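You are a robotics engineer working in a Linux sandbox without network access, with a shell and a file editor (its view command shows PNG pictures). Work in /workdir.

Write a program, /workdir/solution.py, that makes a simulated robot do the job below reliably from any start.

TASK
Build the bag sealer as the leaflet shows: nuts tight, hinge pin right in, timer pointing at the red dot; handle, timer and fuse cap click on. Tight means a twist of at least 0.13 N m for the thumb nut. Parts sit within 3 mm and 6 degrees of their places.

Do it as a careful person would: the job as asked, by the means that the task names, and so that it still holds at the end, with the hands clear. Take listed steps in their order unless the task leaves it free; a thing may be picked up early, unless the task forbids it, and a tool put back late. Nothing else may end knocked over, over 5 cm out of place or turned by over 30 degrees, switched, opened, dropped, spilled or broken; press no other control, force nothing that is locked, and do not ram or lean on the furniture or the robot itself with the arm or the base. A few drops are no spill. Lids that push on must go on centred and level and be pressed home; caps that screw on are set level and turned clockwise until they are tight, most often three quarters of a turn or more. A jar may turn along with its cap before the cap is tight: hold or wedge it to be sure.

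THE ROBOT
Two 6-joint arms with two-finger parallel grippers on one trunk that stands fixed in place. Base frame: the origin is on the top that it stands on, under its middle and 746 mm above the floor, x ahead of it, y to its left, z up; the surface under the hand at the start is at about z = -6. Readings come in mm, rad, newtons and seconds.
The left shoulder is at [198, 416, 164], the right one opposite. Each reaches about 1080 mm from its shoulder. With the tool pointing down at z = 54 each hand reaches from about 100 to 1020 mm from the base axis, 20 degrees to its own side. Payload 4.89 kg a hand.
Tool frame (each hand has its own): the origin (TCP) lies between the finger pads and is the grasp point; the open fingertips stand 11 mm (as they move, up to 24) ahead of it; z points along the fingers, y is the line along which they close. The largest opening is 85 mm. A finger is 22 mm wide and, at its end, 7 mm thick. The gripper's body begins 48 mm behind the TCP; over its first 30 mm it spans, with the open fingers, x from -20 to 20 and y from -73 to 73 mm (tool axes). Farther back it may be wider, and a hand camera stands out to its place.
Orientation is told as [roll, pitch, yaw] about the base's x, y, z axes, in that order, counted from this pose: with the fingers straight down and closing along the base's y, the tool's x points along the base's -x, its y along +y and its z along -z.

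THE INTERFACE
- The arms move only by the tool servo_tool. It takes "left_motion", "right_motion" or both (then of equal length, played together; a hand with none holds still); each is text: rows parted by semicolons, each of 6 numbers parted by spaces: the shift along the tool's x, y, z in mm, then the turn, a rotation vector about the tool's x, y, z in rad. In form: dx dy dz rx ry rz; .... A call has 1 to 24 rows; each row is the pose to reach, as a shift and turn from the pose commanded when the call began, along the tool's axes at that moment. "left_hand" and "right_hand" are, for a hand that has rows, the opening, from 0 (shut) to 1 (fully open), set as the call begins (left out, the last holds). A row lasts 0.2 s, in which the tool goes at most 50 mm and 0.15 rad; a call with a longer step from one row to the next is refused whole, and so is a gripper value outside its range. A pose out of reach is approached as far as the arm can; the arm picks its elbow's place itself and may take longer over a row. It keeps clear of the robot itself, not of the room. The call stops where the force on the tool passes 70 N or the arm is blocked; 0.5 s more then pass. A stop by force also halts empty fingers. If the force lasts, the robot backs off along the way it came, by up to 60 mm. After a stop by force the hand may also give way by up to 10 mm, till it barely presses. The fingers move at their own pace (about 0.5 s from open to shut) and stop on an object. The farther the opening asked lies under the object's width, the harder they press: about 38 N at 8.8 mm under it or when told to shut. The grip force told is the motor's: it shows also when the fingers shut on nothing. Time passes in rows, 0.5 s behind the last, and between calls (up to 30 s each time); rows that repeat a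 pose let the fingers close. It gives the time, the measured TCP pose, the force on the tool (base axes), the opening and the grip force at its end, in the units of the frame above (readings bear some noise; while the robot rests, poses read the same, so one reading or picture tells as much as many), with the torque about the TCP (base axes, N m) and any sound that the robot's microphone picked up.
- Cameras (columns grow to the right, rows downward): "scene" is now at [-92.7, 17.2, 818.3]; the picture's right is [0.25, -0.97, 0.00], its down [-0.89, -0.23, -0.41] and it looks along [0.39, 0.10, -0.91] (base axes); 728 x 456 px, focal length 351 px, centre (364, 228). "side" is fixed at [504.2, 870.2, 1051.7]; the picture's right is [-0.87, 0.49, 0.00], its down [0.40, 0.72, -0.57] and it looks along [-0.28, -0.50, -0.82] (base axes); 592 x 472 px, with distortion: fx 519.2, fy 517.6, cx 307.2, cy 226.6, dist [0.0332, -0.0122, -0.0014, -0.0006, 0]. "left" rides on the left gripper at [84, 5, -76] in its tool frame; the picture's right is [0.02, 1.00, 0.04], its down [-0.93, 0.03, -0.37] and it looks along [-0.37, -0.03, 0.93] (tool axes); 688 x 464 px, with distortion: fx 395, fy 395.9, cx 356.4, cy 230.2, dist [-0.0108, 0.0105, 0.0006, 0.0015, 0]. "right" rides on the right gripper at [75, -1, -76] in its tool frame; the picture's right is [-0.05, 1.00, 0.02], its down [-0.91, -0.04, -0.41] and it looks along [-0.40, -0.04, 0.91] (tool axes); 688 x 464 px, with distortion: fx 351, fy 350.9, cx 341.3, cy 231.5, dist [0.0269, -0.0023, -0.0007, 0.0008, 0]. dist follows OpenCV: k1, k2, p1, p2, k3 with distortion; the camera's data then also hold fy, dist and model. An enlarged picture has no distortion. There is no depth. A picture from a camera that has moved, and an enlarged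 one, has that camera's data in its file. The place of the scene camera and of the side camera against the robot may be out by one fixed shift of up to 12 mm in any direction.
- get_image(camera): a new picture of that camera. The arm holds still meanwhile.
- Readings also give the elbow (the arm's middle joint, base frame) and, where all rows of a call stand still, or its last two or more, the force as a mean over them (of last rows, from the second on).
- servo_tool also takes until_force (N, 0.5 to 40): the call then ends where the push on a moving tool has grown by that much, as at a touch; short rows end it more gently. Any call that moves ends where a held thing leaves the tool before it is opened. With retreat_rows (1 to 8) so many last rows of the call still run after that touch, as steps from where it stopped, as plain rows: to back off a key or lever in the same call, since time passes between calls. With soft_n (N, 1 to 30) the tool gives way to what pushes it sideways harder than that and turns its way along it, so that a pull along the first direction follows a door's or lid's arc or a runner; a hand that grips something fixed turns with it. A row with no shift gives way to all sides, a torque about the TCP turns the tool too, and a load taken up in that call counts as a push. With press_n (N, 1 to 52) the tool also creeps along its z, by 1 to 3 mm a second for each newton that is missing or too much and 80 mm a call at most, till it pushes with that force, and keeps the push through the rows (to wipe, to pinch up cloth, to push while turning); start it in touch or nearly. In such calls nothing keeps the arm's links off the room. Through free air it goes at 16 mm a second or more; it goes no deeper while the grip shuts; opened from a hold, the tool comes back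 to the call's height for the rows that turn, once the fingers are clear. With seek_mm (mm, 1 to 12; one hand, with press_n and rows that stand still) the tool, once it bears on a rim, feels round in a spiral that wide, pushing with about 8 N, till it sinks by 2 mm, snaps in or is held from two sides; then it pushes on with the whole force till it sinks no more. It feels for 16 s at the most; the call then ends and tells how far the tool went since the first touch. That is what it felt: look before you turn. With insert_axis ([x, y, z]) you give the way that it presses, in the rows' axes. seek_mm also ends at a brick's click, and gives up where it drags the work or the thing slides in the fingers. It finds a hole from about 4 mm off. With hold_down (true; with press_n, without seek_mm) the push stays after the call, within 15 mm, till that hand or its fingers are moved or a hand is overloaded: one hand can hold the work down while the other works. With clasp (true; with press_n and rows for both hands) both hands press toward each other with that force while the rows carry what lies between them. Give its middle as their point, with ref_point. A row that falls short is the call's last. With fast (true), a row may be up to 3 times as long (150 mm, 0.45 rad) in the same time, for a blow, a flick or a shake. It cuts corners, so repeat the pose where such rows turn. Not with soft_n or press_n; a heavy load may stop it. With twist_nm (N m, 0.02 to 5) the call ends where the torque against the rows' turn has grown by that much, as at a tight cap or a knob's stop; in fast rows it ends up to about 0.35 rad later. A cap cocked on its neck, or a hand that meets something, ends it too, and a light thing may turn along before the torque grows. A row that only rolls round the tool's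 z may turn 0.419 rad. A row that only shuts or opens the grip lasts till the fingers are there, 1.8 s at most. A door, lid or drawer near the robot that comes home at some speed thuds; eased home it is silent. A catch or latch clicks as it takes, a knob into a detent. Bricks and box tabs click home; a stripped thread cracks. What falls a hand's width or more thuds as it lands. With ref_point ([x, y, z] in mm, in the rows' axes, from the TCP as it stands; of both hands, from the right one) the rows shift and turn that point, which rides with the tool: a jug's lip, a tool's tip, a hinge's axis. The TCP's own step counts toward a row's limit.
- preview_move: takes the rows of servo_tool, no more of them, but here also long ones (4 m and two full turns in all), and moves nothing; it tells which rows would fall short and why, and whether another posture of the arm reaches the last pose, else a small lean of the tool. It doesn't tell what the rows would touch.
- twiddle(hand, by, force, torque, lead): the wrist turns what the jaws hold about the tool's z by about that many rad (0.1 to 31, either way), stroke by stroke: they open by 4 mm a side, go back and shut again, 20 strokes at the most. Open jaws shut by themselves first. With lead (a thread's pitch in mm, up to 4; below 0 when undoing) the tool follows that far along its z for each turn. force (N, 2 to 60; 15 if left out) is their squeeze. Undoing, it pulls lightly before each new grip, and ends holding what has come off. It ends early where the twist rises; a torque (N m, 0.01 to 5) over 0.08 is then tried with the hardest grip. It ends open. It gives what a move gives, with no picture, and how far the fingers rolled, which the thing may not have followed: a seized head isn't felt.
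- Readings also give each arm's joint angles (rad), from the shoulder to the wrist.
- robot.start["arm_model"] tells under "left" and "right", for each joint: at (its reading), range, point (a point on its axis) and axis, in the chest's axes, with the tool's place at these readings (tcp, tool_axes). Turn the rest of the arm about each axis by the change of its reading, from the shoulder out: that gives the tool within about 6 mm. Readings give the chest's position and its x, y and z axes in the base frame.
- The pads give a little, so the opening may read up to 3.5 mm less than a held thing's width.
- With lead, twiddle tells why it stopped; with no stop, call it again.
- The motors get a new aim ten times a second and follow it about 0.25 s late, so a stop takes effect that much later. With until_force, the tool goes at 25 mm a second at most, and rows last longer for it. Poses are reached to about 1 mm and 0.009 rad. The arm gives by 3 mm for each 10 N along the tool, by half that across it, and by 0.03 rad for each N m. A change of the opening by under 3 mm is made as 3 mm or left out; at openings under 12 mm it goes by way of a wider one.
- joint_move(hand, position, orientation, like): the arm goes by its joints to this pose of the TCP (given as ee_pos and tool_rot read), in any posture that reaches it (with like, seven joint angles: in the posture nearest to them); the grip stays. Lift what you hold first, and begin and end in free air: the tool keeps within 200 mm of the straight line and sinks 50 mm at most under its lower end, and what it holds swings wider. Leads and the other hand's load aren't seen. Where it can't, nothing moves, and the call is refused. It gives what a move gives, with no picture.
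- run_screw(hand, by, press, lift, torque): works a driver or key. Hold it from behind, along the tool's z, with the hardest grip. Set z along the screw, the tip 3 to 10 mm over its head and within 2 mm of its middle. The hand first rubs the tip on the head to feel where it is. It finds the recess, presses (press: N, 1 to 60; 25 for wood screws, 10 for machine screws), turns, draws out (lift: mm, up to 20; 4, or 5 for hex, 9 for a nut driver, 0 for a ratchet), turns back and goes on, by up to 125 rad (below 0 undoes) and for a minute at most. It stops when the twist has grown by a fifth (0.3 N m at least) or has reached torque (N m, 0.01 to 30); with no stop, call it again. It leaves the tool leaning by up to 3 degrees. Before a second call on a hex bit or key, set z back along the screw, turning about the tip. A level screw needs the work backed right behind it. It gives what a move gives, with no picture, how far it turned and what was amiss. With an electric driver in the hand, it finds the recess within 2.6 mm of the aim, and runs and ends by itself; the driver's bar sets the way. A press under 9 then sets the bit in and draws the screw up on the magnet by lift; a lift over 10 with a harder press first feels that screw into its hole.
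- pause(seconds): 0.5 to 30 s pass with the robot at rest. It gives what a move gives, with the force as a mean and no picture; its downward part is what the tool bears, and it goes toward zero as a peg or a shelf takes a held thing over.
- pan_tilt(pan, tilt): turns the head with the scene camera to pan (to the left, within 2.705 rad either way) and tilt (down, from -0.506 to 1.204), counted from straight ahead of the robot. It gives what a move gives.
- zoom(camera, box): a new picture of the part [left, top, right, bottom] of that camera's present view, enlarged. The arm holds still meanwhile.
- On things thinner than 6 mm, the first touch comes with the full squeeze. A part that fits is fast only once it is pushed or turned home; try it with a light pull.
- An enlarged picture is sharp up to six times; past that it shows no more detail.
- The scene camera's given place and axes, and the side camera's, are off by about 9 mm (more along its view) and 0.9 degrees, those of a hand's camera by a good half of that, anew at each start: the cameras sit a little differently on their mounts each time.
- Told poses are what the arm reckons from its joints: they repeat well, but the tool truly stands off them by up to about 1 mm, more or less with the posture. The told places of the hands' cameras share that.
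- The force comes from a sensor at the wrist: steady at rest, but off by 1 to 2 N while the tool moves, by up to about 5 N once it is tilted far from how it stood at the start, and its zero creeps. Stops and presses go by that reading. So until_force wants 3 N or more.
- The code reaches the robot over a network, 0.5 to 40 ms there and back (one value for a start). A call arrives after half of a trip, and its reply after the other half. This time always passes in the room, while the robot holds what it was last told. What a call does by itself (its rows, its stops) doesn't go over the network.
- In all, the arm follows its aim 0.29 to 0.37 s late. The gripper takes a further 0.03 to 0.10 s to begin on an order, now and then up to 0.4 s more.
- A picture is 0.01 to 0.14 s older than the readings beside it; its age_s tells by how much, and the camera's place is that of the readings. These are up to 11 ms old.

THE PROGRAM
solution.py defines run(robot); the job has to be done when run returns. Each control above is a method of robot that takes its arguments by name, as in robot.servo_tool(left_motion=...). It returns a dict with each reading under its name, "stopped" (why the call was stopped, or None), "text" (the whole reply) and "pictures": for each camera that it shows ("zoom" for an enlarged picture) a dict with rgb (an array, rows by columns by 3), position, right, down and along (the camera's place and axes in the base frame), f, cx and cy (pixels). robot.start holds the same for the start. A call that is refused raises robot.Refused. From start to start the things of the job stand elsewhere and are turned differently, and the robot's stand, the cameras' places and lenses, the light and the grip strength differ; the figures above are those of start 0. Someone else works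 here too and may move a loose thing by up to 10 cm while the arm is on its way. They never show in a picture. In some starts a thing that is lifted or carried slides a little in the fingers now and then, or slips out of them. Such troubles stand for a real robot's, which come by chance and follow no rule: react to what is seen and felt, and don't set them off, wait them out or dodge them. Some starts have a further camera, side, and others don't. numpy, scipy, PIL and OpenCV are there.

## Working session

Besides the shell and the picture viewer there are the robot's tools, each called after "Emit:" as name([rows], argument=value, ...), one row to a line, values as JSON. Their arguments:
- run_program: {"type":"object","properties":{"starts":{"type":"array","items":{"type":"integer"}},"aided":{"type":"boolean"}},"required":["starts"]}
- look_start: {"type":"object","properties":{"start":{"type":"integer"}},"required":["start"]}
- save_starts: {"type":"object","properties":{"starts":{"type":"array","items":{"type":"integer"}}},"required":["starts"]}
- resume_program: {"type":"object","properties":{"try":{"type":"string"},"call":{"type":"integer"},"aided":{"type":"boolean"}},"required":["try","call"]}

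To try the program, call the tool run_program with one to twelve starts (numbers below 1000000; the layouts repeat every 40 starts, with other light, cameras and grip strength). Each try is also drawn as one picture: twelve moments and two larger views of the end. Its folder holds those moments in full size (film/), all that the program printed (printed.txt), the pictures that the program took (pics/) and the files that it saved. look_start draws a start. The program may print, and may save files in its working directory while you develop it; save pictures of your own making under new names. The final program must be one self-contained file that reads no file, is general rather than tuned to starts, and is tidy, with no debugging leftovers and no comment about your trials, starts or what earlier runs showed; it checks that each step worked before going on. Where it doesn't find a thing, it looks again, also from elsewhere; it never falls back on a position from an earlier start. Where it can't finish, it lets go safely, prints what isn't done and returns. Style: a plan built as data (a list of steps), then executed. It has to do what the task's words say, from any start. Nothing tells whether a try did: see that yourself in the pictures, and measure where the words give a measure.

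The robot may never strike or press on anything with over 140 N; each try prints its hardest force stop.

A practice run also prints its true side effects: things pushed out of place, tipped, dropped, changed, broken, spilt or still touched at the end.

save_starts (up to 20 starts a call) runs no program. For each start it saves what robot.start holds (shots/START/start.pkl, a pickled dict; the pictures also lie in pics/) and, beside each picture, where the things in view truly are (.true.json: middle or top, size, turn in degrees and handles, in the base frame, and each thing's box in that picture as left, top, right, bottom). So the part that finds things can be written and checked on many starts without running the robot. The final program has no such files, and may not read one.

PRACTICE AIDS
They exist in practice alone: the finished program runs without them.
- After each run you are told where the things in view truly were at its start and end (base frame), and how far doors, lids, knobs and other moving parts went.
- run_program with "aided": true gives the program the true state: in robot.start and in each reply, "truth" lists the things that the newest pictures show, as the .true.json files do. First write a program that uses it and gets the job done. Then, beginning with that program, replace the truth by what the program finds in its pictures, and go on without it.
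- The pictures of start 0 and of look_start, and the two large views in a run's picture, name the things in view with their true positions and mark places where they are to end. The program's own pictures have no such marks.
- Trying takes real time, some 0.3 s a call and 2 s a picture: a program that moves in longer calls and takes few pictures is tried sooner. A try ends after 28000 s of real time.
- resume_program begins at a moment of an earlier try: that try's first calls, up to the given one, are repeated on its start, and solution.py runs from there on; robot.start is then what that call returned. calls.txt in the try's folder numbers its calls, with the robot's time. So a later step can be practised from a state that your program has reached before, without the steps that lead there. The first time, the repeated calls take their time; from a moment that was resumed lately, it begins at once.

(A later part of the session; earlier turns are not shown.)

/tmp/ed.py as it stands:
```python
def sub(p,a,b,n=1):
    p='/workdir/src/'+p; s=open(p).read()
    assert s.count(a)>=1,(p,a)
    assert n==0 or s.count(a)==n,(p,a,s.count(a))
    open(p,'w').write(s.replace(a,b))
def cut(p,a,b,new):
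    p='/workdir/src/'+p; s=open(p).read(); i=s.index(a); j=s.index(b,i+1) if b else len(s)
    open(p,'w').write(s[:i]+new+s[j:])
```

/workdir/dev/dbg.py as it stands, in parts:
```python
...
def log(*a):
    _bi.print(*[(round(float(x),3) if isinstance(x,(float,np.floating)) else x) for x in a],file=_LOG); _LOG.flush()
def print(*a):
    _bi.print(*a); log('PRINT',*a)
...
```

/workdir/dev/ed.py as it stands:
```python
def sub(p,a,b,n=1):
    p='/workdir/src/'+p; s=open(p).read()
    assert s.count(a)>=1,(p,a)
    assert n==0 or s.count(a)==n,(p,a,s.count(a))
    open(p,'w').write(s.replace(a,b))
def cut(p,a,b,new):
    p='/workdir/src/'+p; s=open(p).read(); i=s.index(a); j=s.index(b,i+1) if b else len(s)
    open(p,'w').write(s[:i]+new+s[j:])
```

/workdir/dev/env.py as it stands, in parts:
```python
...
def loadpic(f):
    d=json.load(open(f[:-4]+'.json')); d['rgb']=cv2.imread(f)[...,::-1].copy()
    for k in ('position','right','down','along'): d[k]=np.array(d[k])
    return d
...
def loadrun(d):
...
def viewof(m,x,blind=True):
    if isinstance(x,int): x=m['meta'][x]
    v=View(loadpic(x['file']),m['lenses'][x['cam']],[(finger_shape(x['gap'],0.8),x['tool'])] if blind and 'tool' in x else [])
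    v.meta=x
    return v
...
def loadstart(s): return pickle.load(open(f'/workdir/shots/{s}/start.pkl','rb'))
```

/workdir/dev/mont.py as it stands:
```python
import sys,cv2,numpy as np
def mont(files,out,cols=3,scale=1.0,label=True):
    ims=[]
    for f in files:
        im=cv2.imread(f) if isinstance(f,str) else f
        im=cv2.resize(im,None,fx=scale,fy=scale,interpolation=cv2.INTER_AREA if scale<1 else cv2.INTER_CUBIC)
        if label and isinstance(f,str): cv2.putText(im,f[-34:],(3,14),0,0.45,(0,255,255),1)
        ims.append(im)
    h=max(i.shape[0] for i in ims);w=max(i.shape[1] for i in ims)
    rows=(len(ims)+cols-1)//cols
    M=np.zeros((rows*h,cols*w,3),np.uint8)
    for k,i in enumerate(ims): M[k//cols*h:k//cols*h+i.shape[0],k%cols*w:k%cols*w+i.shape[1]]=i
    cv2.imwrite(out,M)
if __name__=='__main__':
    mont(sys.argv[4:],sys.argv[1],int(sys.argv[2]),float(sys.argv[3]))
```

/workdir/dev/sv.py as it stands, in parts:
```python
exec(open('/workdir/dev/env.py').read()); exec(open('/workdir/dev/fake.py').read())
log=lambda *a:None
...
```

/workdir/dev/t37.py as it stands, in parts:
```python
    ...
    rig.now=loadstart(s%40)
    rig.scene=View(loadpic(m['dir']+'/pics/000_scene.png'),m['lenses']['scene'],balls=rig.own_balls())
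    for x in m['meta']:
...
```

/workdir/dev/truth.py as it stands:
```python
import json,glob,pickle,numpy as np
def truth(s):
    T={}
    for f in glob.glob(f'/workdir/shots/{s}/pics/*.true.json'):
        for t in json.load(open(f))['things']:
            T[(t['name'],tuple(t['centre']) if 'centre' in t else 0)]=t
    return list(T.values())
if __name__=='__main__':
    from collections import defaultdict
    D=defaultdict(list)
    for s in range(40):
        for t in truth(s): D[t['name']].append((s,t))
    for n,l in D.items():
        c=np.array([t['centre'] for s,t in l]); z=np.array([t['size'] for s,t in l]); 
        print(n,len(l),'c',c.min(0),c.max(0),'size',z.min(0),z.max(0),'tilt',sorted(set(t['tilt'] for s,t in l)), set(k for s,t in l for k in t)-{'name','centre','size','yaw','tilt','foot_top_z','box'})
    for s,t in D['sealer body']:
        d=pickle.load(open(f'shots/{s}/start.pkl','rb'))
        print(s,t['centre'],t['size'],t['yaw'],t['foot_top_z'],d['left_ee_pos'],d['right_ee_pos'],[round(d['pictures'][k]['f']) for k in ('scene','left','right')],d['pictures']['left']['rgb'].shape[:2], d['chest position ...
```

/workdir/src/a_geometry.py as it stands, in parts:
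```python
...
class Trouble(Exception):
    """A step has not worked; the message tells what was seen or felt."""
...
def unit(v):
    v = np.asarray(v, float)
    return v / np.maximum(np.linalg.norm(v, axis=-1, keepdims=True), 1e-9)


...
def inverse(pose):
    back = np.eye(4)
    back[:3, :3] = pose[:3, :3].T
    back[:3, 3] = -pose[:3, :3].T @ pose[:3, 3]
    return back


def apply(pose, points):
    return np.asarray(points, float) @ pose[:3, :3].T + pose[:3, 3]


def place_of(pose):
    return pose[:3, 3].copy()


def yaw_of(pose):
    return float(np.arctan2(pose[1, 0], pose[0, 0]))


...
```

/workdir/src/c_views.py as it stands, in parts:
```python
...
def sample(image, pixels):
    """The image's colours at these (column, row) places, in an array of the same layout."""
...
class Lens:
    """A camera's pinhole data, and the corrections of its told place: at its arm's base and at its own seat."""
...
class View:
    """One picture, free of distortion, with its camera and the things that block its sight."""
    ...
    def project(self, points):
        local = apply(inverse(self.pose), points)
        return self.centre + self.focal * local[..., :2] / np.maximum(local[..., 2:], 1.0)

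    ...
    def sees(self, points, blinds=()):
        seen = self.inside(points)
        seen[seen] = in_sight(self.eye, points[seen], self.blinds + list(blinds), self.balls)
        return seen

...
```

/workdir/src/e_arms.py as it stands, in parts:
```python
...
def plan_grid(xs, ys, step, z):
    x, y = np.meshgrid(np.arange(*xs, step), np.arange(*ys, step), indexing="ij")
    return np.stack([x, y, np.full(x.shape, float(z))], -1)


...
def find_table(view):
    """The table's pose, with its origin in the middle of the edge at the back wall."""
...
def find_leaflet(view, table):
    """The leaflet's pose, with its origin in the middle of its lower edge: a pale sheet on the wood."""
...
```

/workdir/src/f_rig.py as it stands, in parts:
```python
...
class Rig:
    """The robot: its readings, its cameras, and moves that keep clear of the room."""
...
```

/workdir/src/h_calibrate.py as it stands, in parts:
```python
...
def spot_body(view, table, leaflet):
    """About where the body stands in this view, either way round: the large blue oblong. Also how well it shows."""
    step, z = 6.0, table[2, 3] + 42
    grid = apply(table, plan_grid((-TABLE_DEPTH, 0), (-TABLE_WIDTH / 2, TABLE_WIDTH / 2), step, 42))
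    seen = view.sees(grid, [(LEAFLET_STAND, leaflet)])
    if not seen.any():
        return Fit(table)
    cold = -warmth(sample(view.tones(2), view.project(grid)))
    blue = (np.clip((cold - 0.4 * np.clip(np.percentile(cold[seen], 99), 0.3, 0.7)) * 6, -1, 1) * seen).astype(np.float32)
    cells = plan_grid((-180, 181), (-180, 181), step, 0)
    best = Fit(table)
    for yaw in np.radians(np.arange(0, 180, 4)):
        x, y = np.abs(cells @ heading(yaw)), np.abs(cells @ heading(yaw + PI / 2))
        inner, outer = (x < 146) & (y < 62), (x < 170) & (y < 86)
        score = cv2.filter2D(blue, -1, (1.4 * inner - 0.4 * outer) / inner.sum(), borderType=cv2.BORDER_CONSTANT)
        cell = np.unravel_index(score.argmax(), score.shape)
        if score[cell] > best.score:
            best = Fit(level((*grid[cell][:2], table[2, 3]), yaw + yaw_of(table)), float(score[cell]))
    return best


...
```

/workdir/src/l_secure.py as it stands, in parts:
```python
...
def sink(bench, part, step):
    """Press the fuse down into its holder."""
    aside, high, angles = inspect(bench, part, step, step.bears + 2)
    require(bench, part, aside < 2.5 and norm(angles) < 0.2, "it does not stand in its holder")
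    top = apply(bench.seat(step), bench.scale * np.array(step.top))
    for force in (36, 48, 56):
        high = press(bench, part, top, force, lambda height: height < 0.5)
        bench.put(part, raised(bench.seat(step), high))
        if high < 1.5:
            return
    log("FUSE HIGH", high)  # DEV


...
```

```bash
cd /workdir/dev; cat env.py rs.py | head -70; grep -n "LEAFLET_STAND =" -A2 ../src/*.py; grep -n "def find_leaflet" -A22 ../src/*.py | cut -d: -f2- | cut -c1-170; ls ../runs | tr '\n' ' '
```

```text
import glob,json,pickle,os,sys,time
for _f in sorted(glob.glob('/workdir/src/[a-z]_*.py')):
    exec(compile(open(_f).read(),_f,'exec'))
sys.path.insert(0,'/workdir/dev')
from mont import mont
from truth import truth
np.set_printoptions(precision=2,suppress=True,linewidth=170)
def loadpic(f):
    d=json.load(open(f[:-4]+'.json')); d['rgb']=cv2.imread(f)[...,::-1].copy()
    for k in ('position','right','down','along'): d[k]=np.array(d[k])
    return d
def draw(view,items,k=1.0,spacing=1.0,r=10):
    im=cv2.resize(view.rgb[...,::-1],None,fx=k,fy=k,interpolation=cv2.INTER_CUBIC)
    for n,(shape,pose) in enumerate(items):
        loc,_=shape.edges(apply(inverse(pose),view.eye),spacing)
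        P=apply(pose,loc); P=P[view.sees(P,items)]
        for u,v in (view.project(P)+0.5)*k-0.5: cv2.circle(im,(int(u*16),int(v*16)),r,[(0,255,0),(255,0,255),(0,255,255)][n%3],-1,cv2.LINE_AA,4)
    return im
def loadrun(d):
    d=glob.glob('/workdir/runs/'+d)[0]
    m=pickle.load(open(d+'/meta.pkl','rb'))
    fs=sorted([f for f in glob.glob(d+'/pics/*.png') if not os.path.basename(f).startswith('000_')],key=lambda f:int(os.path.basename(f).split('_')[0]))
    if len(fs)!=len(m['meta']): print('MISMATCH',len(fs),len(m['meta']))
    m['lenses']={h:Lens(loadpic(d+f'/pics/000_{h}.png')) for h in ('left','right','scene') if os.path.exists(d+f'/pics/000_{h}.png')}
    for x,f in zip(m['meta'],fs):
        x['file']=f; h=x['cam']
        if h in HANDS:
            r=x['now'][h+'_tool_rot']; x['tool']=x.get('base',np.eye(4))@tool_pose(x['now'][h+'_ee_pos'],r[2],r[1],r[0]); x['gap']=x['now'][h+'_finger_gap']
            if x.get('error') is not None and h in m['lenses']: m['lenses'][h].error=x['error']; m['lenses'][h].base=x.get('base',np.eye(4))
    m['dir']=d
    return m
def viewof(m,x,blind=True):
    if isinstance(x,int): x=m['meta'][x]
    v=View(loadpic(x['file']),m['lenses'][x['cam']],[(finger_shape(x['gap'],0.8),x['tool'])] if blind and 'tool' in x else [])
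    v.meta=x
    return v
def loadcal(s):
    m=loadrun(f'006_start{s}'); cal=pickle.load(open(f'/workdir/dev/cal{s}.pkl','rb'))
    for h in HANDS: m['lenses'][h].error=cal[h][0]
    m['scale']=np.mean([cal[h][2] for h in HANDS]); m['z']=np.mean([cal[h][1][2,3] for h in HANDS]); m['body']=cal['left'][1]
    return m
def loadstart(s): return pickle.load(open(f'/workdir/shots/{s}/start.pkl','rb'))
# restore rig/bench at a picture of a run
exec(open('/workdir/dev/sv.py').read())
Rig.travel=_tr
def restore(run,step,pic=None):
    m=loadrun(run); s=int(run.split('start')[1]); S=m['snaps'][step]
    r=Fake(s%40); rig=Rig.__new__(Rig); rig.robot=r; rig.lenses=m['lenses']
    for h in HANDS: vars(rig.lenses[h]).update(S['lenses'][h])
    rig.table,rig.leaflet,rig.mounts,rig.dice,rig.clicks=S['table'],S['leaflet'],S['mounts'],np.random.default_rng(0),0
    rig.now=r.now=dict(S['now'] if pic is None else m['meta'][pic]['now']); rig.aims={h:rig.pose(h) for h in HANDS}
    rig.loads={h:NO_BALLS for h in HANDS}; rig.clutter=FAR_AWAY; rig.berths=rig.find_berths()
    bench=Bench(rig,S['body'].copy(),S['scale']); bench.boards=S['boards']
    for n,l,c,sag in S['parts']: bench.parts.append(Part(bench.kinds[n],l.copy(),c,sag))
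    bench.refresh()
    return m,bench,rig
../src/e_arms.py:81:LEAFLET_STAND = Shape().solid([(x, y, z) for y in (-215, 215) for x, z in ((-8, 0), (148, 274), (195, 274), (195, 0))])
../src/e_arms.py-82-
../src/e_arms.py-83-
123:def find_leaflet(view, table):
 a pale sheet on the wood."""
../src/e_arms.py-125-    rim = [((x, y, 5 + 1.52 * x), (0, np.sign(y), 0)) for y in (-210, 210) for x in range(0, 60, 4)]
../src/e_arms.py-126-    rim += [((0, y, 5), (-0.6, 0, -0.8)) for y in range(-200, 201, 10)]
../src/e_arms.py-127-    points, outward = np.array(rim, float).transpose(1, 0, 2)
../src/e_arms.py-128-    poses = [table @ level((x, y, 0), yaw) for x in range(-270, -130, 5) for y in range(-200, 201, 8)
../src/e_arms.py-129-             for yaw in np.radians(np.arange(-7.5, 8, 1.5))]
../src/e_arms.py-130-    pairs = np.array([[apply(pose, points + side * outward) for side in (-5, 7)] for pose in poses])
../src/e_arms.py-131-    pale = np.log(sample(view.tones(0.7), view.project(pairs))[..., 2] + 8)
, 0] - pale[:, 1], -0.3, 0.8).sum(1).argmax())]
003_start0 004_start8 006_start1 006_start18 006_start6 006_start9 007_start20 007_start24 008_start20 009_start20 009_start24 010_start24 010_start3 010_start7 011_start11 011_start14 011_start17 011_start28 011_start3 011_start5 011_start6 011_start7 012_start120 012_start121 012_start122 012_start128 012_start130 012_start132 012_start133 012_start138 012_start139 012_start145 012_start148 012_start159 013_start11 013_start130 013_start14 013_start145 013_start159 013_start17 013_start24 013_start28 013_start3 013_start5 013_start6 013_start7 015_start201 015_start205 015_start206 015_start207 015_start208 015_start210 015_start212 015_start214 015_start217 015_start219 015_start237 015_start239 016_start240 016_start242 016_start244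 016_start245 016_start249 016_start253 016_start255 016_start256 016_start258 016_start259 016_start277 016_start279 019_start240 019_start253 019_start300 019_start301 019_start302 019_start303 019_start306 019_start307 019_start309 019_start310 019_start311 019_start312 020_start400 020_start414 020_start415 020_start416 020_start420 020_start421 020_start430 020_start433 020_start434 020_start435 020_start436 020_start438 021_start240 021_start310 021_start400 021_start414 021_start422 021_start423 021_start425 021_start426 021_start427 021_start428 021_start429 021_start436 022_start310 022_start436 022_start441 022_start442 022_start444 022_start445 022_start446 022_start448 022_start451 022_start452 022_start457 022_start459 023_start446 023_start448 023_start457 023_start460 023_start461 023_start462 023_start463 023_start464 023_start465 023_start466 023_start467 023_start468 024_start469 024_start470 025_start471 025_start472 025_start473 025_start474 025_start475 025_start476 025_start477 025_start478 025_start479 025_start486 025_start488 025_start497 
```

```bash
cd /workdir/dev; cat > t61.py <<'EOF'
exec(open('/workdir/dev/env.py').read()); log=lambda *a:None
runs={}
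for d in sorted(glob.glob('/workdir/runs/0*')):
    b=os.path.basename(d)
    if b[:3] in('015','016','019','020','021','022','024','025'): runs[int(b.split('start')[1])%40]=b
print(len(runs),set(range(40))-set(runs))
T=[];K=[]
for s in sorted(runs):
    m=loadrun(runs[s])
    if 'leaflet' not in m: continue
    v=View(loadpic(m['dir']+'/pics/000_scene.png'),m['lenses']['scene'])
    lf=find_leaflet(v,find_table(v))
    us,ys=np.meshgrid(np.linspace(165,0,135),np.linspace(215,-215,190),indexing='ij')
    P=apply(lf,np.dstack([us,ys,5+1.52*us])); im=np.uint8(sample(v.rgb,v.project(P)))[...,::-1].copy()
    cv2.putText(im,str(s),(160,14),0,.5,(0,0,255),1); T.append(im)
    best=None
    for x in [x for x in m['meta'] if x['tag']=='cal' and x['cam']=='left'][-15:]:
        w=viewof(m,x); G=apply(m['body'],m['scale']*plan_grid((-56,8),(-71,-7),0.6,58.5))
        q=w.sees(G[::6,::6],[]).mean()*min(w.focal[0],900)*unit(w.eye-G[50,50])[2]
        if best is None or q>best[0]: best=q,np.uint8(sample(w.rgb,w.project(G)))[...,::-1]
    K.append(best[1])
def tile(L,c):
    L=L+[L[0]*0]*(-len(L)%c); return np.vstack([np.hstack(L[i:i+c]) for i in range(0,len(L),c)])
cv2.imwrite('/tmp/lf.png',tile(T,7)); cv2.imwrite('/tmp/dot.png',tile(K,10))
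EOF
python3 t61.py
```

```text
38 {24, 3}
```

View /tmp/lf.png

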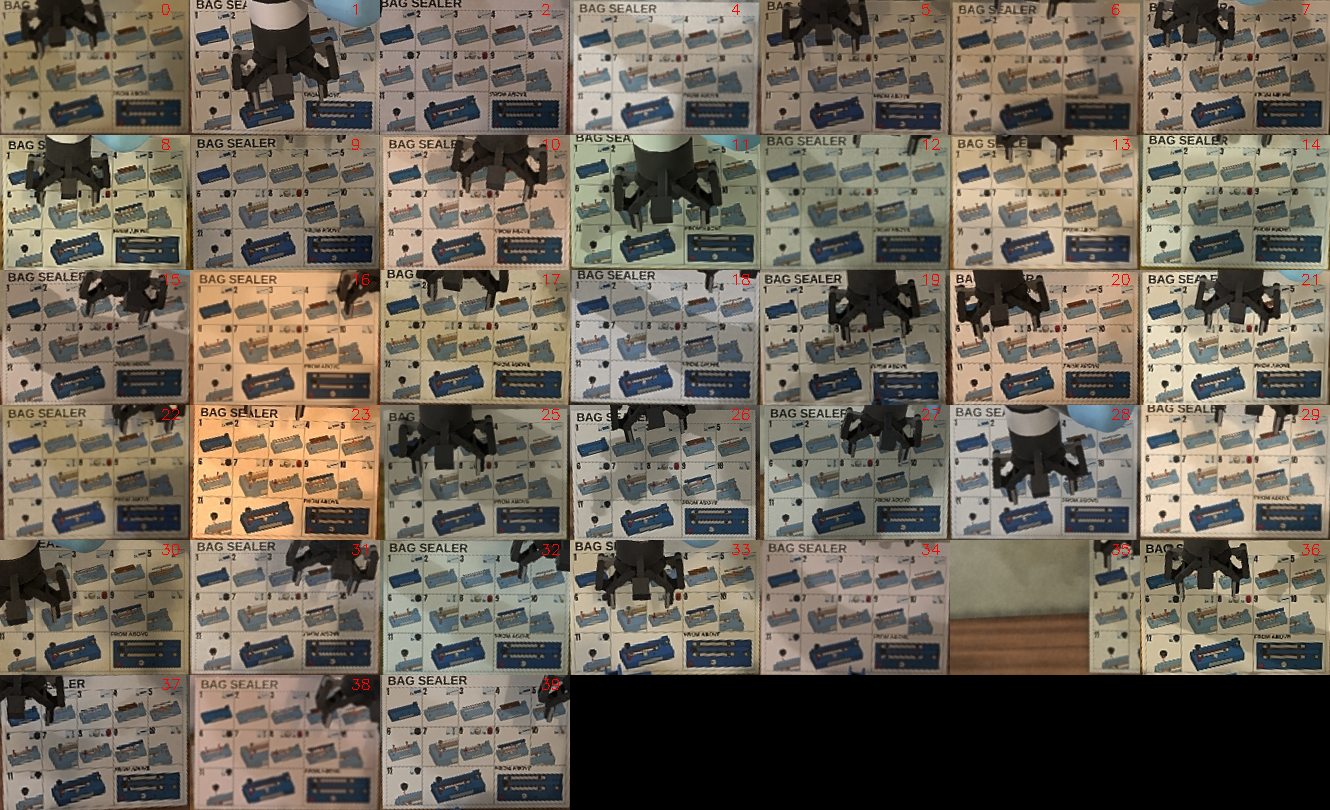

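View /tmp/dot.png

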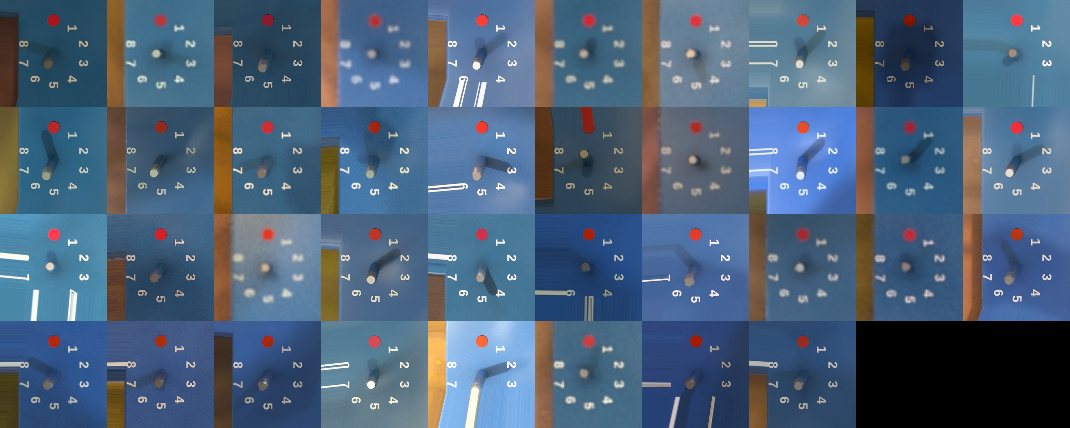

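```bash
cd /workdir/dev; sed -n 76,132p ../src/e_arms.py; cat > t62.py <<'EOF'
exec(open('/workdir/dev/env.py').read()); log=lambda *a:None
S={}
for f in sorted(glob.glob('/workdir/runs/0*/pics/000_scene.png')): S[int(f.split('start')[1].split('/')[0])]=f
for f in sorted(glob.glob('/workdir/shots/*/pics/000_scene.png')): S[int(f.split('/')[3])]=f
C=pickle.load(open('/tmp/tab.pkl','rb')) if os.path.exists('/tmp/tab.pkl') else {}
R={}
for s,f in S.items():
    p=loadpic(f); v=View(p,Lens(p))
    if s not in C: C[s]=find_table(v)
    lf=find_leaflet(v,C[s]); l=inverse(C[s])@lf
    R.setdefault(s%40,[]).append((s,np.r_[place_of(lf)[:2],np.degrees(yaw_of(lf)),place_of(C[s]),np.degrees(yaw_of(C[s])),place_of(l)[:2],np.degrees(yaw_of(l))]))
pickle.dump(C,open('/tmp/tab.pkl','wb'))
print(len(S))
A=[]
for k in sorted(R):
    X=np.array([x for _,x in R[k]]); med=np.median(X,0); A.append(med[7:])
    for s,x in R[k]:
        if (np.abs(x-med)[:7]>(28,28,4,28,28,28,3)).any(): print(k,len(X),s,(x-med)[:7].round(),med[7:].round())
print(np.min(A,0),np.max(A,0))
EOF
time python3 t62.py
```

```text
    local = apply(inverse(pose), balls[:, :3])
    return ((local @ planes[:, :3].T + planes[:, 3]).max(1) - balls[:, 3]).min()


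TABLE_DEPTH, TABLE_WIDTH = 800.0, 1400.0
LEAFLET_STAND = Shape().solid([(x, y, z) for y in (-215, 215) for x, z in ((-8, 0), (148, 274), (195, 274), (195, 0))])


def plan_grid(xs, ys, step, z):
    x, y = np.meshgrid(np.arange(*xs, step), np.arange(*ys, step), indexing="ij")
    return np.stack([x, y, np.full(x.shape, float(z))], -1)


def warmth(colours):
    return np.log((colours[..., 0] + 8) / (colours[..., 2] + 8))


def find_table(view):
    """The table's pose, with its origin in the middle of the edge at the back wall."""
    step = 8.0
    grid = plan_grid((-480, 1120), (-1200, 1200), step, -5)
    seen = view.sees(grid).astype(np.float32)
    warm = warmth(sample(view.tones(1), view.project(grid))).astype(np.float32)
    middle = (np.abs(grid[..., 0] - 300) < 300) & (np.abs(grid[..., 1]) < 500)
    around = (np.abs(grid[..., 0] - 330) > 560) | (np.abs(grid[..., 1]) > 900)
    divide = np.mean([np.median(warm[(seen > 0) & where]) for where in (middle, around)])
    best = (-np.inf, None)
    for yaw in np.radians(np.arange(-26, 26.5, 1.0)):
        pose = level((320, 0, -5), yaw)
        local = plan_grid((-640, 640), (-1040, 1040), step, 0)
        cells = (apply(pose, local) - grid[0, 0])[..., 1::-1] / step
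        tone, valid = sample(warm, cells), sample(seen, cells)
        size = int(TABLE_DEPTH / step), int(TABLE_WIDTH / step)
        wood = np.clip(tone - divide, -0.15, 0.15) * valid
        score = 0.25 * np.prod(size) * ndimage.uniform_filter(wood, size, mode="constant")
        for axis in (0, 1):
            rise = np.clip(np.roll(tone, -2, axis) - np.roll(tone, 2, axis), -0.5, 0.5)
            rise *= np.roll(valid, -2, axis) * np.roll(valid, 2, axis)
            rise = ndimage.uniform_filter1d(rise, size[1 - axis], 1 - axis, mode="constant") * size[1 - axis]
            score = score + np.roll(rise, size[axis] // 2, axis) - np.roll(rise, -(size[axis] // 2), axis)
        score[(np.abs(local[..., 0]) > 200) | (np.abs(local[..., 1]) > 300)] = 0
        cell = np.unravel_index(score.argmax(), score.shape)
        if score[cell] > best[0]:
            best = score[cell], pose @ shift(*local[cell]) @ shift(TABLE_DEPTH / 2)
    return best[1]


def find_leaflet(view, table):
    """The leaflet's pose, with its origin in the middle of its lower edge: a pale sheet on the wood."""
    rim = [((x, y, 5 + 1.52 * x), (0, np.sign(y), 0)) for y in (-210, 210) for x in range(0, 60, 4)]
    rim += [((0, y, 5), (-0.6, 0, -0.8)) for y in range(-200, 201, 10)]
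    points, outward = np.array(rim, float).transpose(1, 0, 2)
    poses = [table @ level((x, y, 0), yaw) for x in range(-270, -130, 5) for y in range(-200, 201, 8)
             for yaw in np.radians(np.arange(-7.5, 8, 1.5))]
    pairs = np.array([[apply(pose, points + side * outward) for side in (-5, 7)] for pose in poses])
    pale = np.log(sample(view.tones(0.7), view.project(pairs))[..., 2] + 8)
    return poses[int(np.clip(pale[:, 0] - pale[:, 1], -0.3, 0.8).sum(1).argmax())]
174
0 6 400 [-1.  7.  0. -7. 31.  0. -0.] [-253.  -60.   -0.]
1 5 201 [  0.   0.  -1. -10. -31.   0.   0.] [-180.   -8.   -1.]
1 5 441 [-25.  12.   0. -17.  35.   0.   0.] [-180.   -8.   -1.]
2 6 442 [ 36. -13.  -1.   3.  20.   0.  -0.] [-192.   48.   -2.]
4 4 444 [-35.  20.   0. -26.  18.   0.   1.] [-180.   28.    3.]
4 4 324 [  0. -12.   1.   1. -42.   0.   0.] [-180.   28.    3.]
4 4 4 [12.  4. -0.  4. 30.  0.  0.] [-180.   28.    3.]
5 5 325 [24.  7. -2. 24. 39.  0.  1.] [-195.  -88.   -3.]
7 3 7 [  4.   0.  -2. -25.  44.   0.   0.] [-200.  -88.    1.]
8 7 8 [ 18. -31.   0.  -8.  -0.   0.   0.] [-210. -120.   -3.]
8 7 488 [-38.  -4.  -1. -31. -16.   0.  -1.] [-210. -120.   -3.]
9 3 9 [  8. -21.   1.   7. -65.   0.   0.] [-195.   40.    2.]
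10 4 330 [ 9. -3.  0. 13. 51.  0.  0.] [-205.   72.   -2.]
12 5 132 [ -0. -26.   1.   4. -49.   0.   0.] [-235.  -80.    1.]
12 5 212 [45. -6.  0. 50. 29.  0.  0.] [-235.  -80.    1.]
12 5 452 [ 0.  0. -0. -1. 34.  0. -2.] [-235.  -80.    1.]
14 4 334 [ -7. 253.   0.   2. 326.   0.  -2.] [-233. -108.    4.]
15 4 255 [-16.   8.   2. -14. -10.   0.   4.] [-195. -100.    1.]
16 4 16 [ -2. -14.  -0.  -6. -46.   0.  -2.] [-190.  -56.   -4.]
19 6 19 [ 28.   1.  -1.   8. -13.   0.   0.] [-167.    8.    1.]
19 6 339 [-16.  15.   1.  -0.  52.   0.   0.] [-167.    8.    1.]
20 4 20 [-20.  35.   0. -14.  55.   0.   0.] [-195.  -12.    0.]
20 4 300 [ -7.   4.  -1. -35. -13.   0.  -0.] [-195.  -12.    0.]
21 4 21 [ -4. -16.  -0.  -4. -46.   0.   0.] [-180.  -16.   -2.]
22 4 422 [-31.   4.  -1. -19.  -1.   0.   0.] [-192.  -32.   -2.]
25 5 145 [31.  7.  0. 28. 15.  0.  0.] [-220.  -96.    4.]
27 4 427 [-10.  30.  -1.  -9.  11.   0.   0.] [-218.  -76.   -4.]
27 4 27 [  5.   9.   1.   0. -28.   0.   0.] [-218.  -76.   -4.]
28 5 428 [ 0.  0.  0.  4. 37.  0.  1.] [-200.    0.    0.]
28 5 468 [ 1. 30. -0. -3. 32.  0.  0.] [-200.    0.    0.]
29 4 469 [-11. -15.  -1.  -9.   8.   0.  -4.] [-193.  -32.    0.]
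29 4 29 [ 2.  6.  2. 32. -8.  0.  2.] [-193.  -32.    0.]
30 4 310 [-9. 23. -1. -5. 47.  0.  2.] [-177. -176.    0.]
30 4 430 [ 28. -39.   0.  13. -18.   0.   0.] [-177. -176.    0.]
30 4 470 [  1.  -8.   0. -29.  16.   0.   0.] [-177. -176.    0.]
31 3 311 [-7. 34.  2.  0. 32.  0.  1.] [-195.  -48.    3.]
32 3 32 [-29.  -9.  -0. -22.   0.   0.   1.] [-195.   -0.    0.]
33 4 433 [  3.  46.   3. -24.  19.   0.   0.] [-210.  -44.   -2.]
35 4 475 [  2. 290.   2.  -5. 336.   0.  -2.] [-182. -152.   -4.]
36 4 476 [ 10. -22.  -0.   8. -32.   0.  -0.] [-218.  -36.    3.]
36 4 316 [-15.   1.   0.  -2.  42.   0.  -2.] [-218.  -36.    3.]
37 5 317 [ 0. -6.  1. -5. 31.  0.  1.] [-205. -136.    7.]
37 5 37 [18. 11. -1. 23. 39.  0. -1.] [-205. -136.    7.]
39 6 279 [ 24. -36.   0.  -2. -11.   0.   0.] [-165.  -24.    1.]
39 6 479 [-12.  18.  -0. -13.  29.   0.  -1.] [-165.  -24.    1.]
39 6 319 [-13. -16.  -3.  26. -46.   0.   1.] [-165.  -24.    1.]
39 6 39 [14. 24. -2.  2. 32.  0. -1.] [-165.  -24.    1.]
[-252.5 -176.    -7.5] [-165.    72.     7.5]
real	2m1.924s
user	1m57.721s
sys	0m5.094s
```

View /workdir/runs/025_start475/pics/000_scene.png

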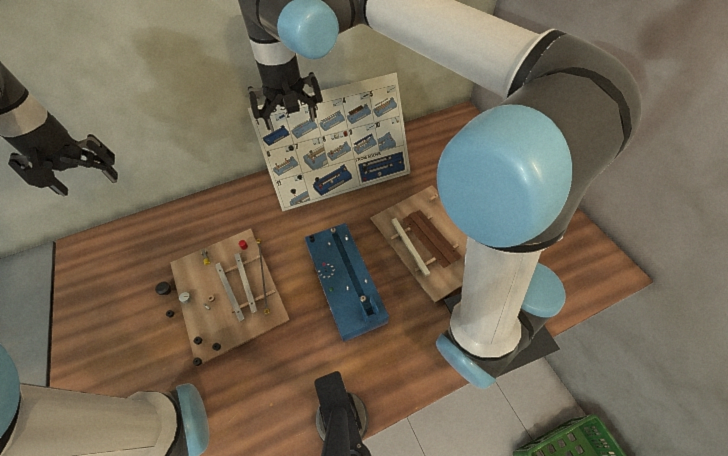

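```bash
cd /workdir/dev; cat > t63.py <<'EOF'
exec(open('/workdir/dev/env.py').read()); exec(open('/workdir/dev/fake.py').read()); log=lambda *a:None
R={}
for f in sorted(glob.glob('/workdir/runs/0[12]*/meta.pkl')):
    m=pickle.load(open(f,'rb')); s=int(f.split('start')[1].split('/')[0])
    if 'leaflet' in m and f.split('/')[3]>='015':
        lf,t=m['leaflet'],m['table']; R.setdefault(s%40,{})[s]=np.r_[place_of(lf)[:2],np.degrees(yaw_of(lf)),place_of(t)[:2],np.degrees(yaw_of(t))]
class Rb:
    def __init__(s,st): s.start=st
for d in sorted(glob.glob('/workdir/shots/*')):
    s=int(os.path.basename(d))
    if s%40 in (14,35):
        r=Rig(Rb(loadstart(s))); lf,t=r.leaflet,r.table; R[s%40][-s]=np.r_[place_of(lf)[:2],np.degrees(yaw_of(lf)),place_of(t)[:2],np.degrees(yaw_of(t))]
for k in (14,35):
    for s,x in R[k].items(): print(k,s,x.round())
print(sum(map(len,R.values())))
for k in sorted(R):
    X=np.array(list(R[k].values())); p=np.ptp(X,axis=0)
    if (p>(30,30,5,30,50,3)).any(): print(k,list(R[k]),p.round())
EOF
python3 t63.py
```

```text
14 214 [ 508. -242.    5.  739. -146.    2.]
14 414 [ 510. -243.    6.  733. -163.    2.]
14 -14 [ 520. -253.    2.  738. -137.    1.]
14 -334 [ 531. -236.    6.  755. -184.    1.]
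35 435 [ 586. -215.   -2.  782.  -45.    3.]
35 475 [ 586. -221.   -0.  759.  -75.    3.]
35 -315 [ 574. -219.    0.  754.  -91.    5.]
35 -35 [ 578. -227.   -2.  740.  -66.    3.]
88
12 [212, 452] [ 2.  3.  0. 33.  3.  2.]
20 [300, 420, 460] [ 2.  2.  2. 34. 61.  3.]
26 [306, 426, 466] [ 6.  1.  2. 32. 16.  1.]
27 [307, 427, 467] [ 7. 12.  3. 11. 17.  4.]
29 [309, 429, 469] [ 3.  7.  1. 14. 31.  5.]
33 [433, 473] [10. 41.  3.  2. 15.  0.]
35 [435, 475, -315, -35] [12. 12.  2. 42. 46.  2.]
39 [239, 279, 479] [73. 59.  1. 61. 50.  1.]
```

```bash
cd /workdir; grep -l "FUSE HIGH" runs/*/log.txt; grep -h "PRESS 48\|PRESS 56" runs/02*/log.txt | tr '\n' ';'; echo
python3 - <<'EOF'
import sys; sys.path.insert(0,'/workdir/dev')
from ed import *
sub('l_secure.py','''    log("FUSE HIGH", high)  # DEV
''','''    raise Trouble(f"it stands {high:.1f} mm high")
''',1)
sub('h_calibrate.py','''    step, z = 6.0, table[2, 3] + 42
''','''    step = 6.0
''',1)
EOF
cat > dev/mkfinal.sh <<'EOF'
#!/bin/bash
cd /workdir; python3 - "${1:-solution.py}" <<'PY'
import glob,sys
parts=[''.join(l for l in open(f) if not l.rstrip().endswith('# DEV')).rstrip('\n') for f in sorted(glob.glob('src/[a-y]_*.py'))]
open(sys.argv[1],'w').write('\n\n\n'.join(parts)+'\n')
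PY
python3 -m py_compile "${1:-solution.py}"
EOF
chmod +x dev/mkfinal.sh; dev/mkfinal.sh /tmp/final.py; wc /tmp/final.py; grep -n "DEV\|[^.]log(\|TAG\|_G\b\|_B\b\|open(\|pickle\|truth" /tmp/final.py; python3 -m pyflakes /tmp/final.py 2>&1 | head; awk 'length>132' /tmp/final.py | wc -l;  awk 'length>120' /tmp/final.py | wc -l
python3 - <<'EOF'
import ast,re,builtins,symtable
src=open('/tmp/final.py').read(); t=ast.parse(src)
names=[n.id for n in ast.walk(t) if isinstance(n,ast.Name) and isinstance(n.ctx,ast.Load)]+[n.attr for n in ast.walk(t) if isinstance(n,ast.Attribute) and isinstance(n.ctx,ast.Load)]
for n in ast.walk(t):
    if isinstance(n,(ast.FunctionDef,ast.ClassDef)) and n.name not in names and not n.name.startswith('__'): print('unused def',n.name)
    if isinstance(n,ast.Attribute) and isinstance(n.ctx,ast.Store) and n.attr not in names: print('unused attr',n.attr)
    if isinstance(n,ast.FunctionDef):
        loads={x.id for x in ast.walk(n) if isinstance(x,ast.Name) and isinstance(x.ctx,ast.Load)}
        for x in ast.walk(n):
            if isinstance(x,ast.Name) and isinstance(x.ctx,ast.Store) and x.id not in loads and x.id!='_': print('unused local',n.name,x.id)
        for a in n.args.args:
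            if a.arg not in loads and a.arg!='self': print('unused arg',n.name,a.arg)
for n in t.body:
    if isinstance(n,ast.Assign):
        for x in ast.walk(n.targets[0]):
            if isinstance(x,ast.Name) and x.id not in names: print('unused const',x.id)
    if isinstance(n,(ast.Import,ast.ImportFrom)):
        for a in n.names:
            if (a.asname or a.name) not in names: print('unused import',a.name)
g={}; exec(compile(src,'f','exec'),g)
def walk(s):
    for y in s.get_symbols():
        if y.is_global() and y.is_referenced() and y.get_name() not in g and not hasattr(builtins,y.get_name()): print('UNDEFINED',s.get_name(),y.get_name())
    for c in s.get_children(): walk(c)
walk(symtable.symtable(src,'f','exec'))
EOF
```

```text
  2497  16087 125054 /tmp/final.py
python3.13: No module named pyflakes
6
71
unused arg handing width
unused def run
UNDEFINED top x
UNDEFINED top y
UNDEFINED top side
UNDEFINED top z
UNDEFINED top swing
UNDEFINED top lift
UNDEFINED top bend
UNDEFINED top angle
UNDEFINED top xs
UNDEFINED top yaw
```

```bash
cd /workdir; sed -n 40,133p src/a_geometry.py; cat src/c_views.py
```

```text
    return (angle + period / 2) % period - period / 2


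def shift(x=0.0, y=0.0, z=0.0):
    pose = np.eye(4)
    pose[:3, 3] = x, y, z
    return pose


def turn(vector):
    pose = np.eye(4)
    pose[:3, :3] = cv2.Rodrigues(np.asarray(vector, float))[0]
    return pose


def level(place, yaw=0.0):
    return shift(*place) @ turn(yaw * EZ)


def frame(place, x_axis, z_axis):
    """The pose with this z axis whose x axis is as near to x_axis as can be."""
    z = unit(z_axis)
    y = unit(np.cross(z, x_axis))
    pose = shift(*place)
    pose[:3, :3] = np.c_[np.cross(y, z), y, z]
    return pose


def inverse(pose):
    back = np.eye(4)
    back[:3, :3] = pose[:3, :3].T
    back[:3, 3] = -pose[:3, :3].T @ pose[:3, 3]
    return back


def apply(pose, points):
    return np.asarray(points, float) @ pose[:3, :3].T + pose[:3, 3]


def place_of(pose):
    return pose[:3, 3].copy()


def yaw_of(pose):
    return float(np.arctan2(pose[1, 0], pose[0, 0]))


def turn_of(pose):
    return Rotation.from_matrix(pose[:3, :3]).as_rotvec()


def heading(yaw):
    return np.array([np.cos(yaw), np.sin(yaw), 0.0])


def turned_about(pose, point, vector):
    return shift(*point) @ turn(vector) @ shift(*-np.asarray(point)) @ pose


def offset(pose, goal):
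    """The shift and the turn, in base axes, that lead from the pose to the goal."""
    return np.r_[place_of(goal) - place_of(pose), turn_of(goal @ inverse(pose))]


def nudged(pose, step):
    return shift(*step[:3]) @ turned_about(pose, place_of(pose), step[3:])


def raised(pose, height):
    return shift(z=height) @ pose


def resized(pose, scale):
    return shift(*(scale - 1) * place_of(pose)) @ pose


def angle_between(a, b):
    return float(np.arccos(np.clip(unit(a) @ unit(b), -1, 1)))


def lean(pose):
    return angle_between(pose[:3, 2], -EZ)


def swung(pose, point, way, new_way):
    """The pose turned about the point by the least that makes the one direction the other."""
    return turned_about(pose, point, unit(np.cross(way, new_way)) * angle_between(way, new_way))


DOWN = np.diag([-1.0, 1.0, -1.0, 1.0])


def tool_pose(place, yaw=0.0, pitch=0.0, roll=0.0):
    return level(place, yaw) @ turn(pitch * EY) @ turn(roll * EX) @ DOWN
# ---------------------------------------------------------------- pictures

def tip_depth(gap):
    """How far the fingertips stand ahead of the TCP at this opening."""
    return 24.3 - 57.0 * (1 - np.sqrt(1 - ((gap / 2 - 5.6) / 57.0) ** 2))


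def finger_boxes(gap):
    """The ranges in the tool's x, y and z that the fingers fill at this opening."""
    tip = tip_depth(gap)
    return [np.array([(-half, half), sorted((side * (gap / 2 + inner), side * (gap / 2 + outer))), (tip - top, tip - low)])
            for side in (-1, 1)
            for half, inner, outer, top, low in ((11, 0, 7.2, 38, 0), (8, 6, 14, 38, 9), (20, 1, 32, 75, 38))]


def finger_shape(gap, margin):
    shape = Shape()
    for box in finger_boxes(gap):
        shape.solid(list(itertools.product(*box + (-margin, margin))))
    return shape


def behind_ball(rays, lengths, centre, radius):
    along = rays @ centre
    return (along > -radius) & (along < lengths + radius) & (centre @ centre - along ** 2 < radius ** 2)


def in_sight(eye, points, blinds, balls=()):
    """Which points are hidden from the eye neither by a blind (shape, pose) nor by a ball."""
    rays, lengths = unit(points - eye), norm(points - eye)
    seen = np.ones(len(points), bool)
    for ball in balls:
        seen &= ~behind_ball(rays, lengths, ball[:3] - eye, ball[3])
    for shape, pose in blinds:
        near = seen & behind_ball(rays, lengths, apply(pose, shape.middle) - eye, shape.radius)
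        if near.any():
            back = inverse(pose)
            seen[near] = ~hidden(shape.solids, apply(back, eye), apply(back, points[near]))
    return seen


def sample(image, pixels):
    """The image's colours at these (column, row) places, in an array of the same layout."""
    flat = pixels.reshape(-1, 2).astype(np.float32)
    count = len(flat)
    grid = np.resize(flat, (count // 512 + 1, 512, 2))
    seen = cv2.remap(image, grid, None, cv2.INTER_LINEAR, borderMode=cv2.BORDER_REPLICATE)
    return seen.reshape(-1, *image.shape[2:])[:count].reshape(*pixels.shape[:-1], *image.shape[2:])


class Lens:
    """A camera's pinhole data, and the corrections of its told place: at its arm's base and at its own seat."""

    def __init__(self, picture):
        self.focal = np.array([picture["f"], picture.get("fy", picture["f"])], float)
        self.centre = np.array([picture["cx"], picture["cy"]], float)
        self.size = np.array(picture["rgb"].shape[1::-1])
        self.base, self.error = np.eye(4), np.eye(4)
        self.greys = []         # how warm the grey fingers have looked in its pictures

    def cast(self):
        """By how much its pictures are warmer than those in ordinary light."""
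        grey = np.median(self.greys)
        return float(grey - np.clip(grey, 0.1, 0.35))


def told_pose(picture):
    pose = shift(*picture["position"])
    left, _, right = np.linalg.svd(np.c_[picture["right"], picture["down"], picture["along"]])
    pose[:3, :3] = left @ right
    return pose


class View:
    """One picture, free of distortion, with its camera and the things that block its sight."""

    def __init__(self, picture, lens, blinds=(), balls=()):
        own = Lens(picture)
        self.focal, self.centre, self.size = own.focal, own.centre - 0.5, own.size
        self.told, self.blinds = told_pose(picture), list(blinds)
        self.pose = lens.base @ self.told @ lens.error
        self.lens, self.balls = lens, balls
        self.rgb = np.ascontiguousarray(picture["rgb"])
        if "dist" in picture:
            matrix = np.diag([*self.focal, 1.0])
            matrix[:2, 2] = self.centre
            maps = cv2.initUndistortRectifyMap(matrix, np.array(picture["dist"], float), None, matrix,
                                               tuple(self.size), cv2.CV_32FC1)
            self.rgb = cv2.remap(self.rgb, *maps, cv2.INTER_CUBIC, borderMode=cv2.BORDER_REPLICATE)
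        self.blurred = {}

    @property
    def eye(self):
        return place_of(self.pose)

    def tones(self, blur):
        """The colours, smoothed over about so many pixels."""
        blur = 0.7 * 2 ** max(0, round(float(np.log2(blur / 0.7))))
        if blur not in self.blurred:
            self.blurred[blur] = cv2.GaussianBlur(self.rgb.astype(np.float32), (0, 0), blur)
        return self.blurred[blur]

    def project(self, points):
        local = apply(inverse(self.pose), points)
        return self.centre + self.focal * local[..., :2] / np.maximum(local[..., 2:], 1.0)

    def inside(self, points, margin=3):
        pixels = self.project(points)
        return ((pixels >= margin) & (pixels <= self.size - 1 - margin)).all(-1)

    def sees(self, points, blinds=()):
        seen = self.inside(points)
        seen[seen] = in_sight(self.eye, points[seen], self.blinds + list(blinds), self.balls)
        return seen

    def on_level(self, pixels, z):
        """Where the rays through these pixels meet the height z."""
        flat = (np.asarray(pixels, float) - self.centre) / self.focal
        rays = np.concatenate([flat, np.ones_like(flat[..., :1])], -1) @ self.pose[:3, :3].T
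        return self.eye + rays * (z - self.eye[2]) / rays[..., 2:]

    def grain(self, point):
        """The size of a pixel at this point."""
        return norm(point - self.eye) / self.focal[0]


# ---------------------------------------------------------------- edge fitting

def find_marks(view, shape, fit, reach, spacing, blinds):
    """Points on the model's edges that are in sight, each with the three strongest picture edges near it.

    An edge is told by the normal of the plane through it and the eye, and by its strength from 0 to 1.
    """
    eye, own_eye = view.eye, apply(inverse(fit.pose), view.eye)
    local, ways = shape.edges(own_eye, spacing)
    points = apply(fit.pose, sagged(local, fit.sag))
    seen = view.sees(points, blinds) & ~hidden(shape.solids, own_eye, local)
    if seen.sum() < 4:
        return None
    local, points = local[seen], points[seen]
    ways = unit(apply(fit.pose, sagged(local + ways[seen], fit.sag)) - points)
    grain = view.grain(points.mean(0))
    step = max(0.7 * grain, reach / 12)
    offsets = np.arange(-np.ceil(reach / step) - 2, np.ceil(reach / step) + 3) * step
    across = unit(np.cross(points - eye, ways))
    along = np.array([-1, 0, 1])[:, None, None, None] * min(1.5 * step, 0.6) * ways[:, None]
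    lines = points[:, None] + offsets[:, None] * across[:, None]
    colours = sample(view.tones(0.8 * step / grain), view.project(lines + along)).mean(0)
    slope = norm(colours[:, 2:] - colours[:, :-2])
    before, here, after = slope[:, :-2], slope[:, 1:-1], slope[:, 2:]
    contrast = here / (np.sqrt(norm(colours[:, 2:-2]) + 30))
    peaks = np.where((here > before) & (here >= after), contrast, 0.0)
    best = np.argsort(-peaks, 1)[:, :3]
    fine = 0.5 * (before - after) / np.minimum(before - 2 * here + after, -1e-6)
    where = np.take_along_axis(offsets[2:-2] + np.clip(fine, -0.5, 0.5) * step, best, 1)
    peaks = np.take_along_axis(peaks, best, 1)
    strength = peaks ** 3 / (peaks ** 3 + 0.6 ** 3) * np.sqrt(peaks / np.maximum(peaks[:, :1], 1e-6))
    hits = points[:, None] + where[..., None] * across[:, None]
    normals = unit(np.cross(hits - eye, ways[:, None]))
    return local, normals, strength, np.tile(eye, (len(local), 1)), np.full((len(local), 1), grain)


FREE_MARKS = 60      # marks on one edge err alike, so all together count as about so many at most


@dataclass
class Fit:
    pose: np.ndarray
    score: float = 0.0      # the share of the model's edges that the pictures show
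    count: int = 0          # the edge points in sight
    sag: float = 0.0        # by how much the ends of a limp part hang lower than its middle
    weakest: float = 0.0    # the score of the edges that fix the least certain direction


def fit_edges(shape, pose, views, slack, reaches=(4, 2, 1, 0.5), spacing=1.5, blinds=(), axes=np.eye(3), sag=0.0):
    """Move the model till its edges lie on those of the pictures.

    slack is how far it may be expected to shift along and to turn about the given axes (0: not at all).
    """
    slack = np.r_[slack, 4.0 * shape.limp]
    free, moved, fit = slack > 0, np.zeros(7), Fit(pose, sag=sag)
    for reach in reaches:
        found = [find_marks(view, shape, fit, max(reach, 1.5 * view.grain(place_of(pose))), spacing, blinds) for view in views]
        found = [marks for marks in found if marks]
        if not found:
            return Fit(pose)
        local, normals, strength, eyes, grain = (np.concatenate(column) for column in zip(*found))
        droop = (normals @ fit.pose[:3, 2] * (sagged(local, 1.0) - local)[:, 2:])[..., None]
        for width in (0.7, 0.5, 0.35, 0.25, 0.25):
            points, pivot = apply(fit.pose, sagged(local, fit.sag)), apply(fit.pose, shape.middle)
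            miss = np.einsum("nkj,nj->nk", normals, points - eyes)
            sigma = np.maximum(width * reach, 0.6 * grain)
            belief = strength * np.exp(-0.5 * (miss / sigma) ** 2)
            belief /= belief.sum(1, keepdims=True) + 0.15
            weights = (belief / (1 + belief.sum() / FREE_MARKS) / (2 * sigma) ** 2).ravel()
            rows = np.c_[normals @ axes, np.cross((points - pivot)[:, None], normals) @ axes, droop].reshape(-1, 7)[:, free]
            step = np.zeros(7)
            step[free] = -np.linalg.solve((rows.T * weights) @ rows + np.diag(slack[free] ** -2),
                                          (rows.T * weights) @ miss.ravel() + moved[free] / slack[free] ** 2)
            moved += step
            fit.pose = shift(*axes @ step[:3]) @ turned_about(fit.pose, pivot, axes @ step[3:6])
            fit.sag += step[6]
        support = (strength * np.exp(-0.5 * (miss / np.maximum(sigma, 0.3)) ** 2)).max(1)
        facing = (normals[:, 0] @ fit.pose[:3, :3]) ** 4 + 1e-6
        fit.score, fit.count, fit.weakest = support.mean(), len(support), (support @ facing / facing.sum(0)).min()
    return fit


def merit(fit):
    """How well the pictures bear a fit out; of two that are borne out alike, the one that explains more is better."""
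    return fit.score * fit.count ** 0.3


def best_fit(fits):
    return max(fits, key=merit)
```

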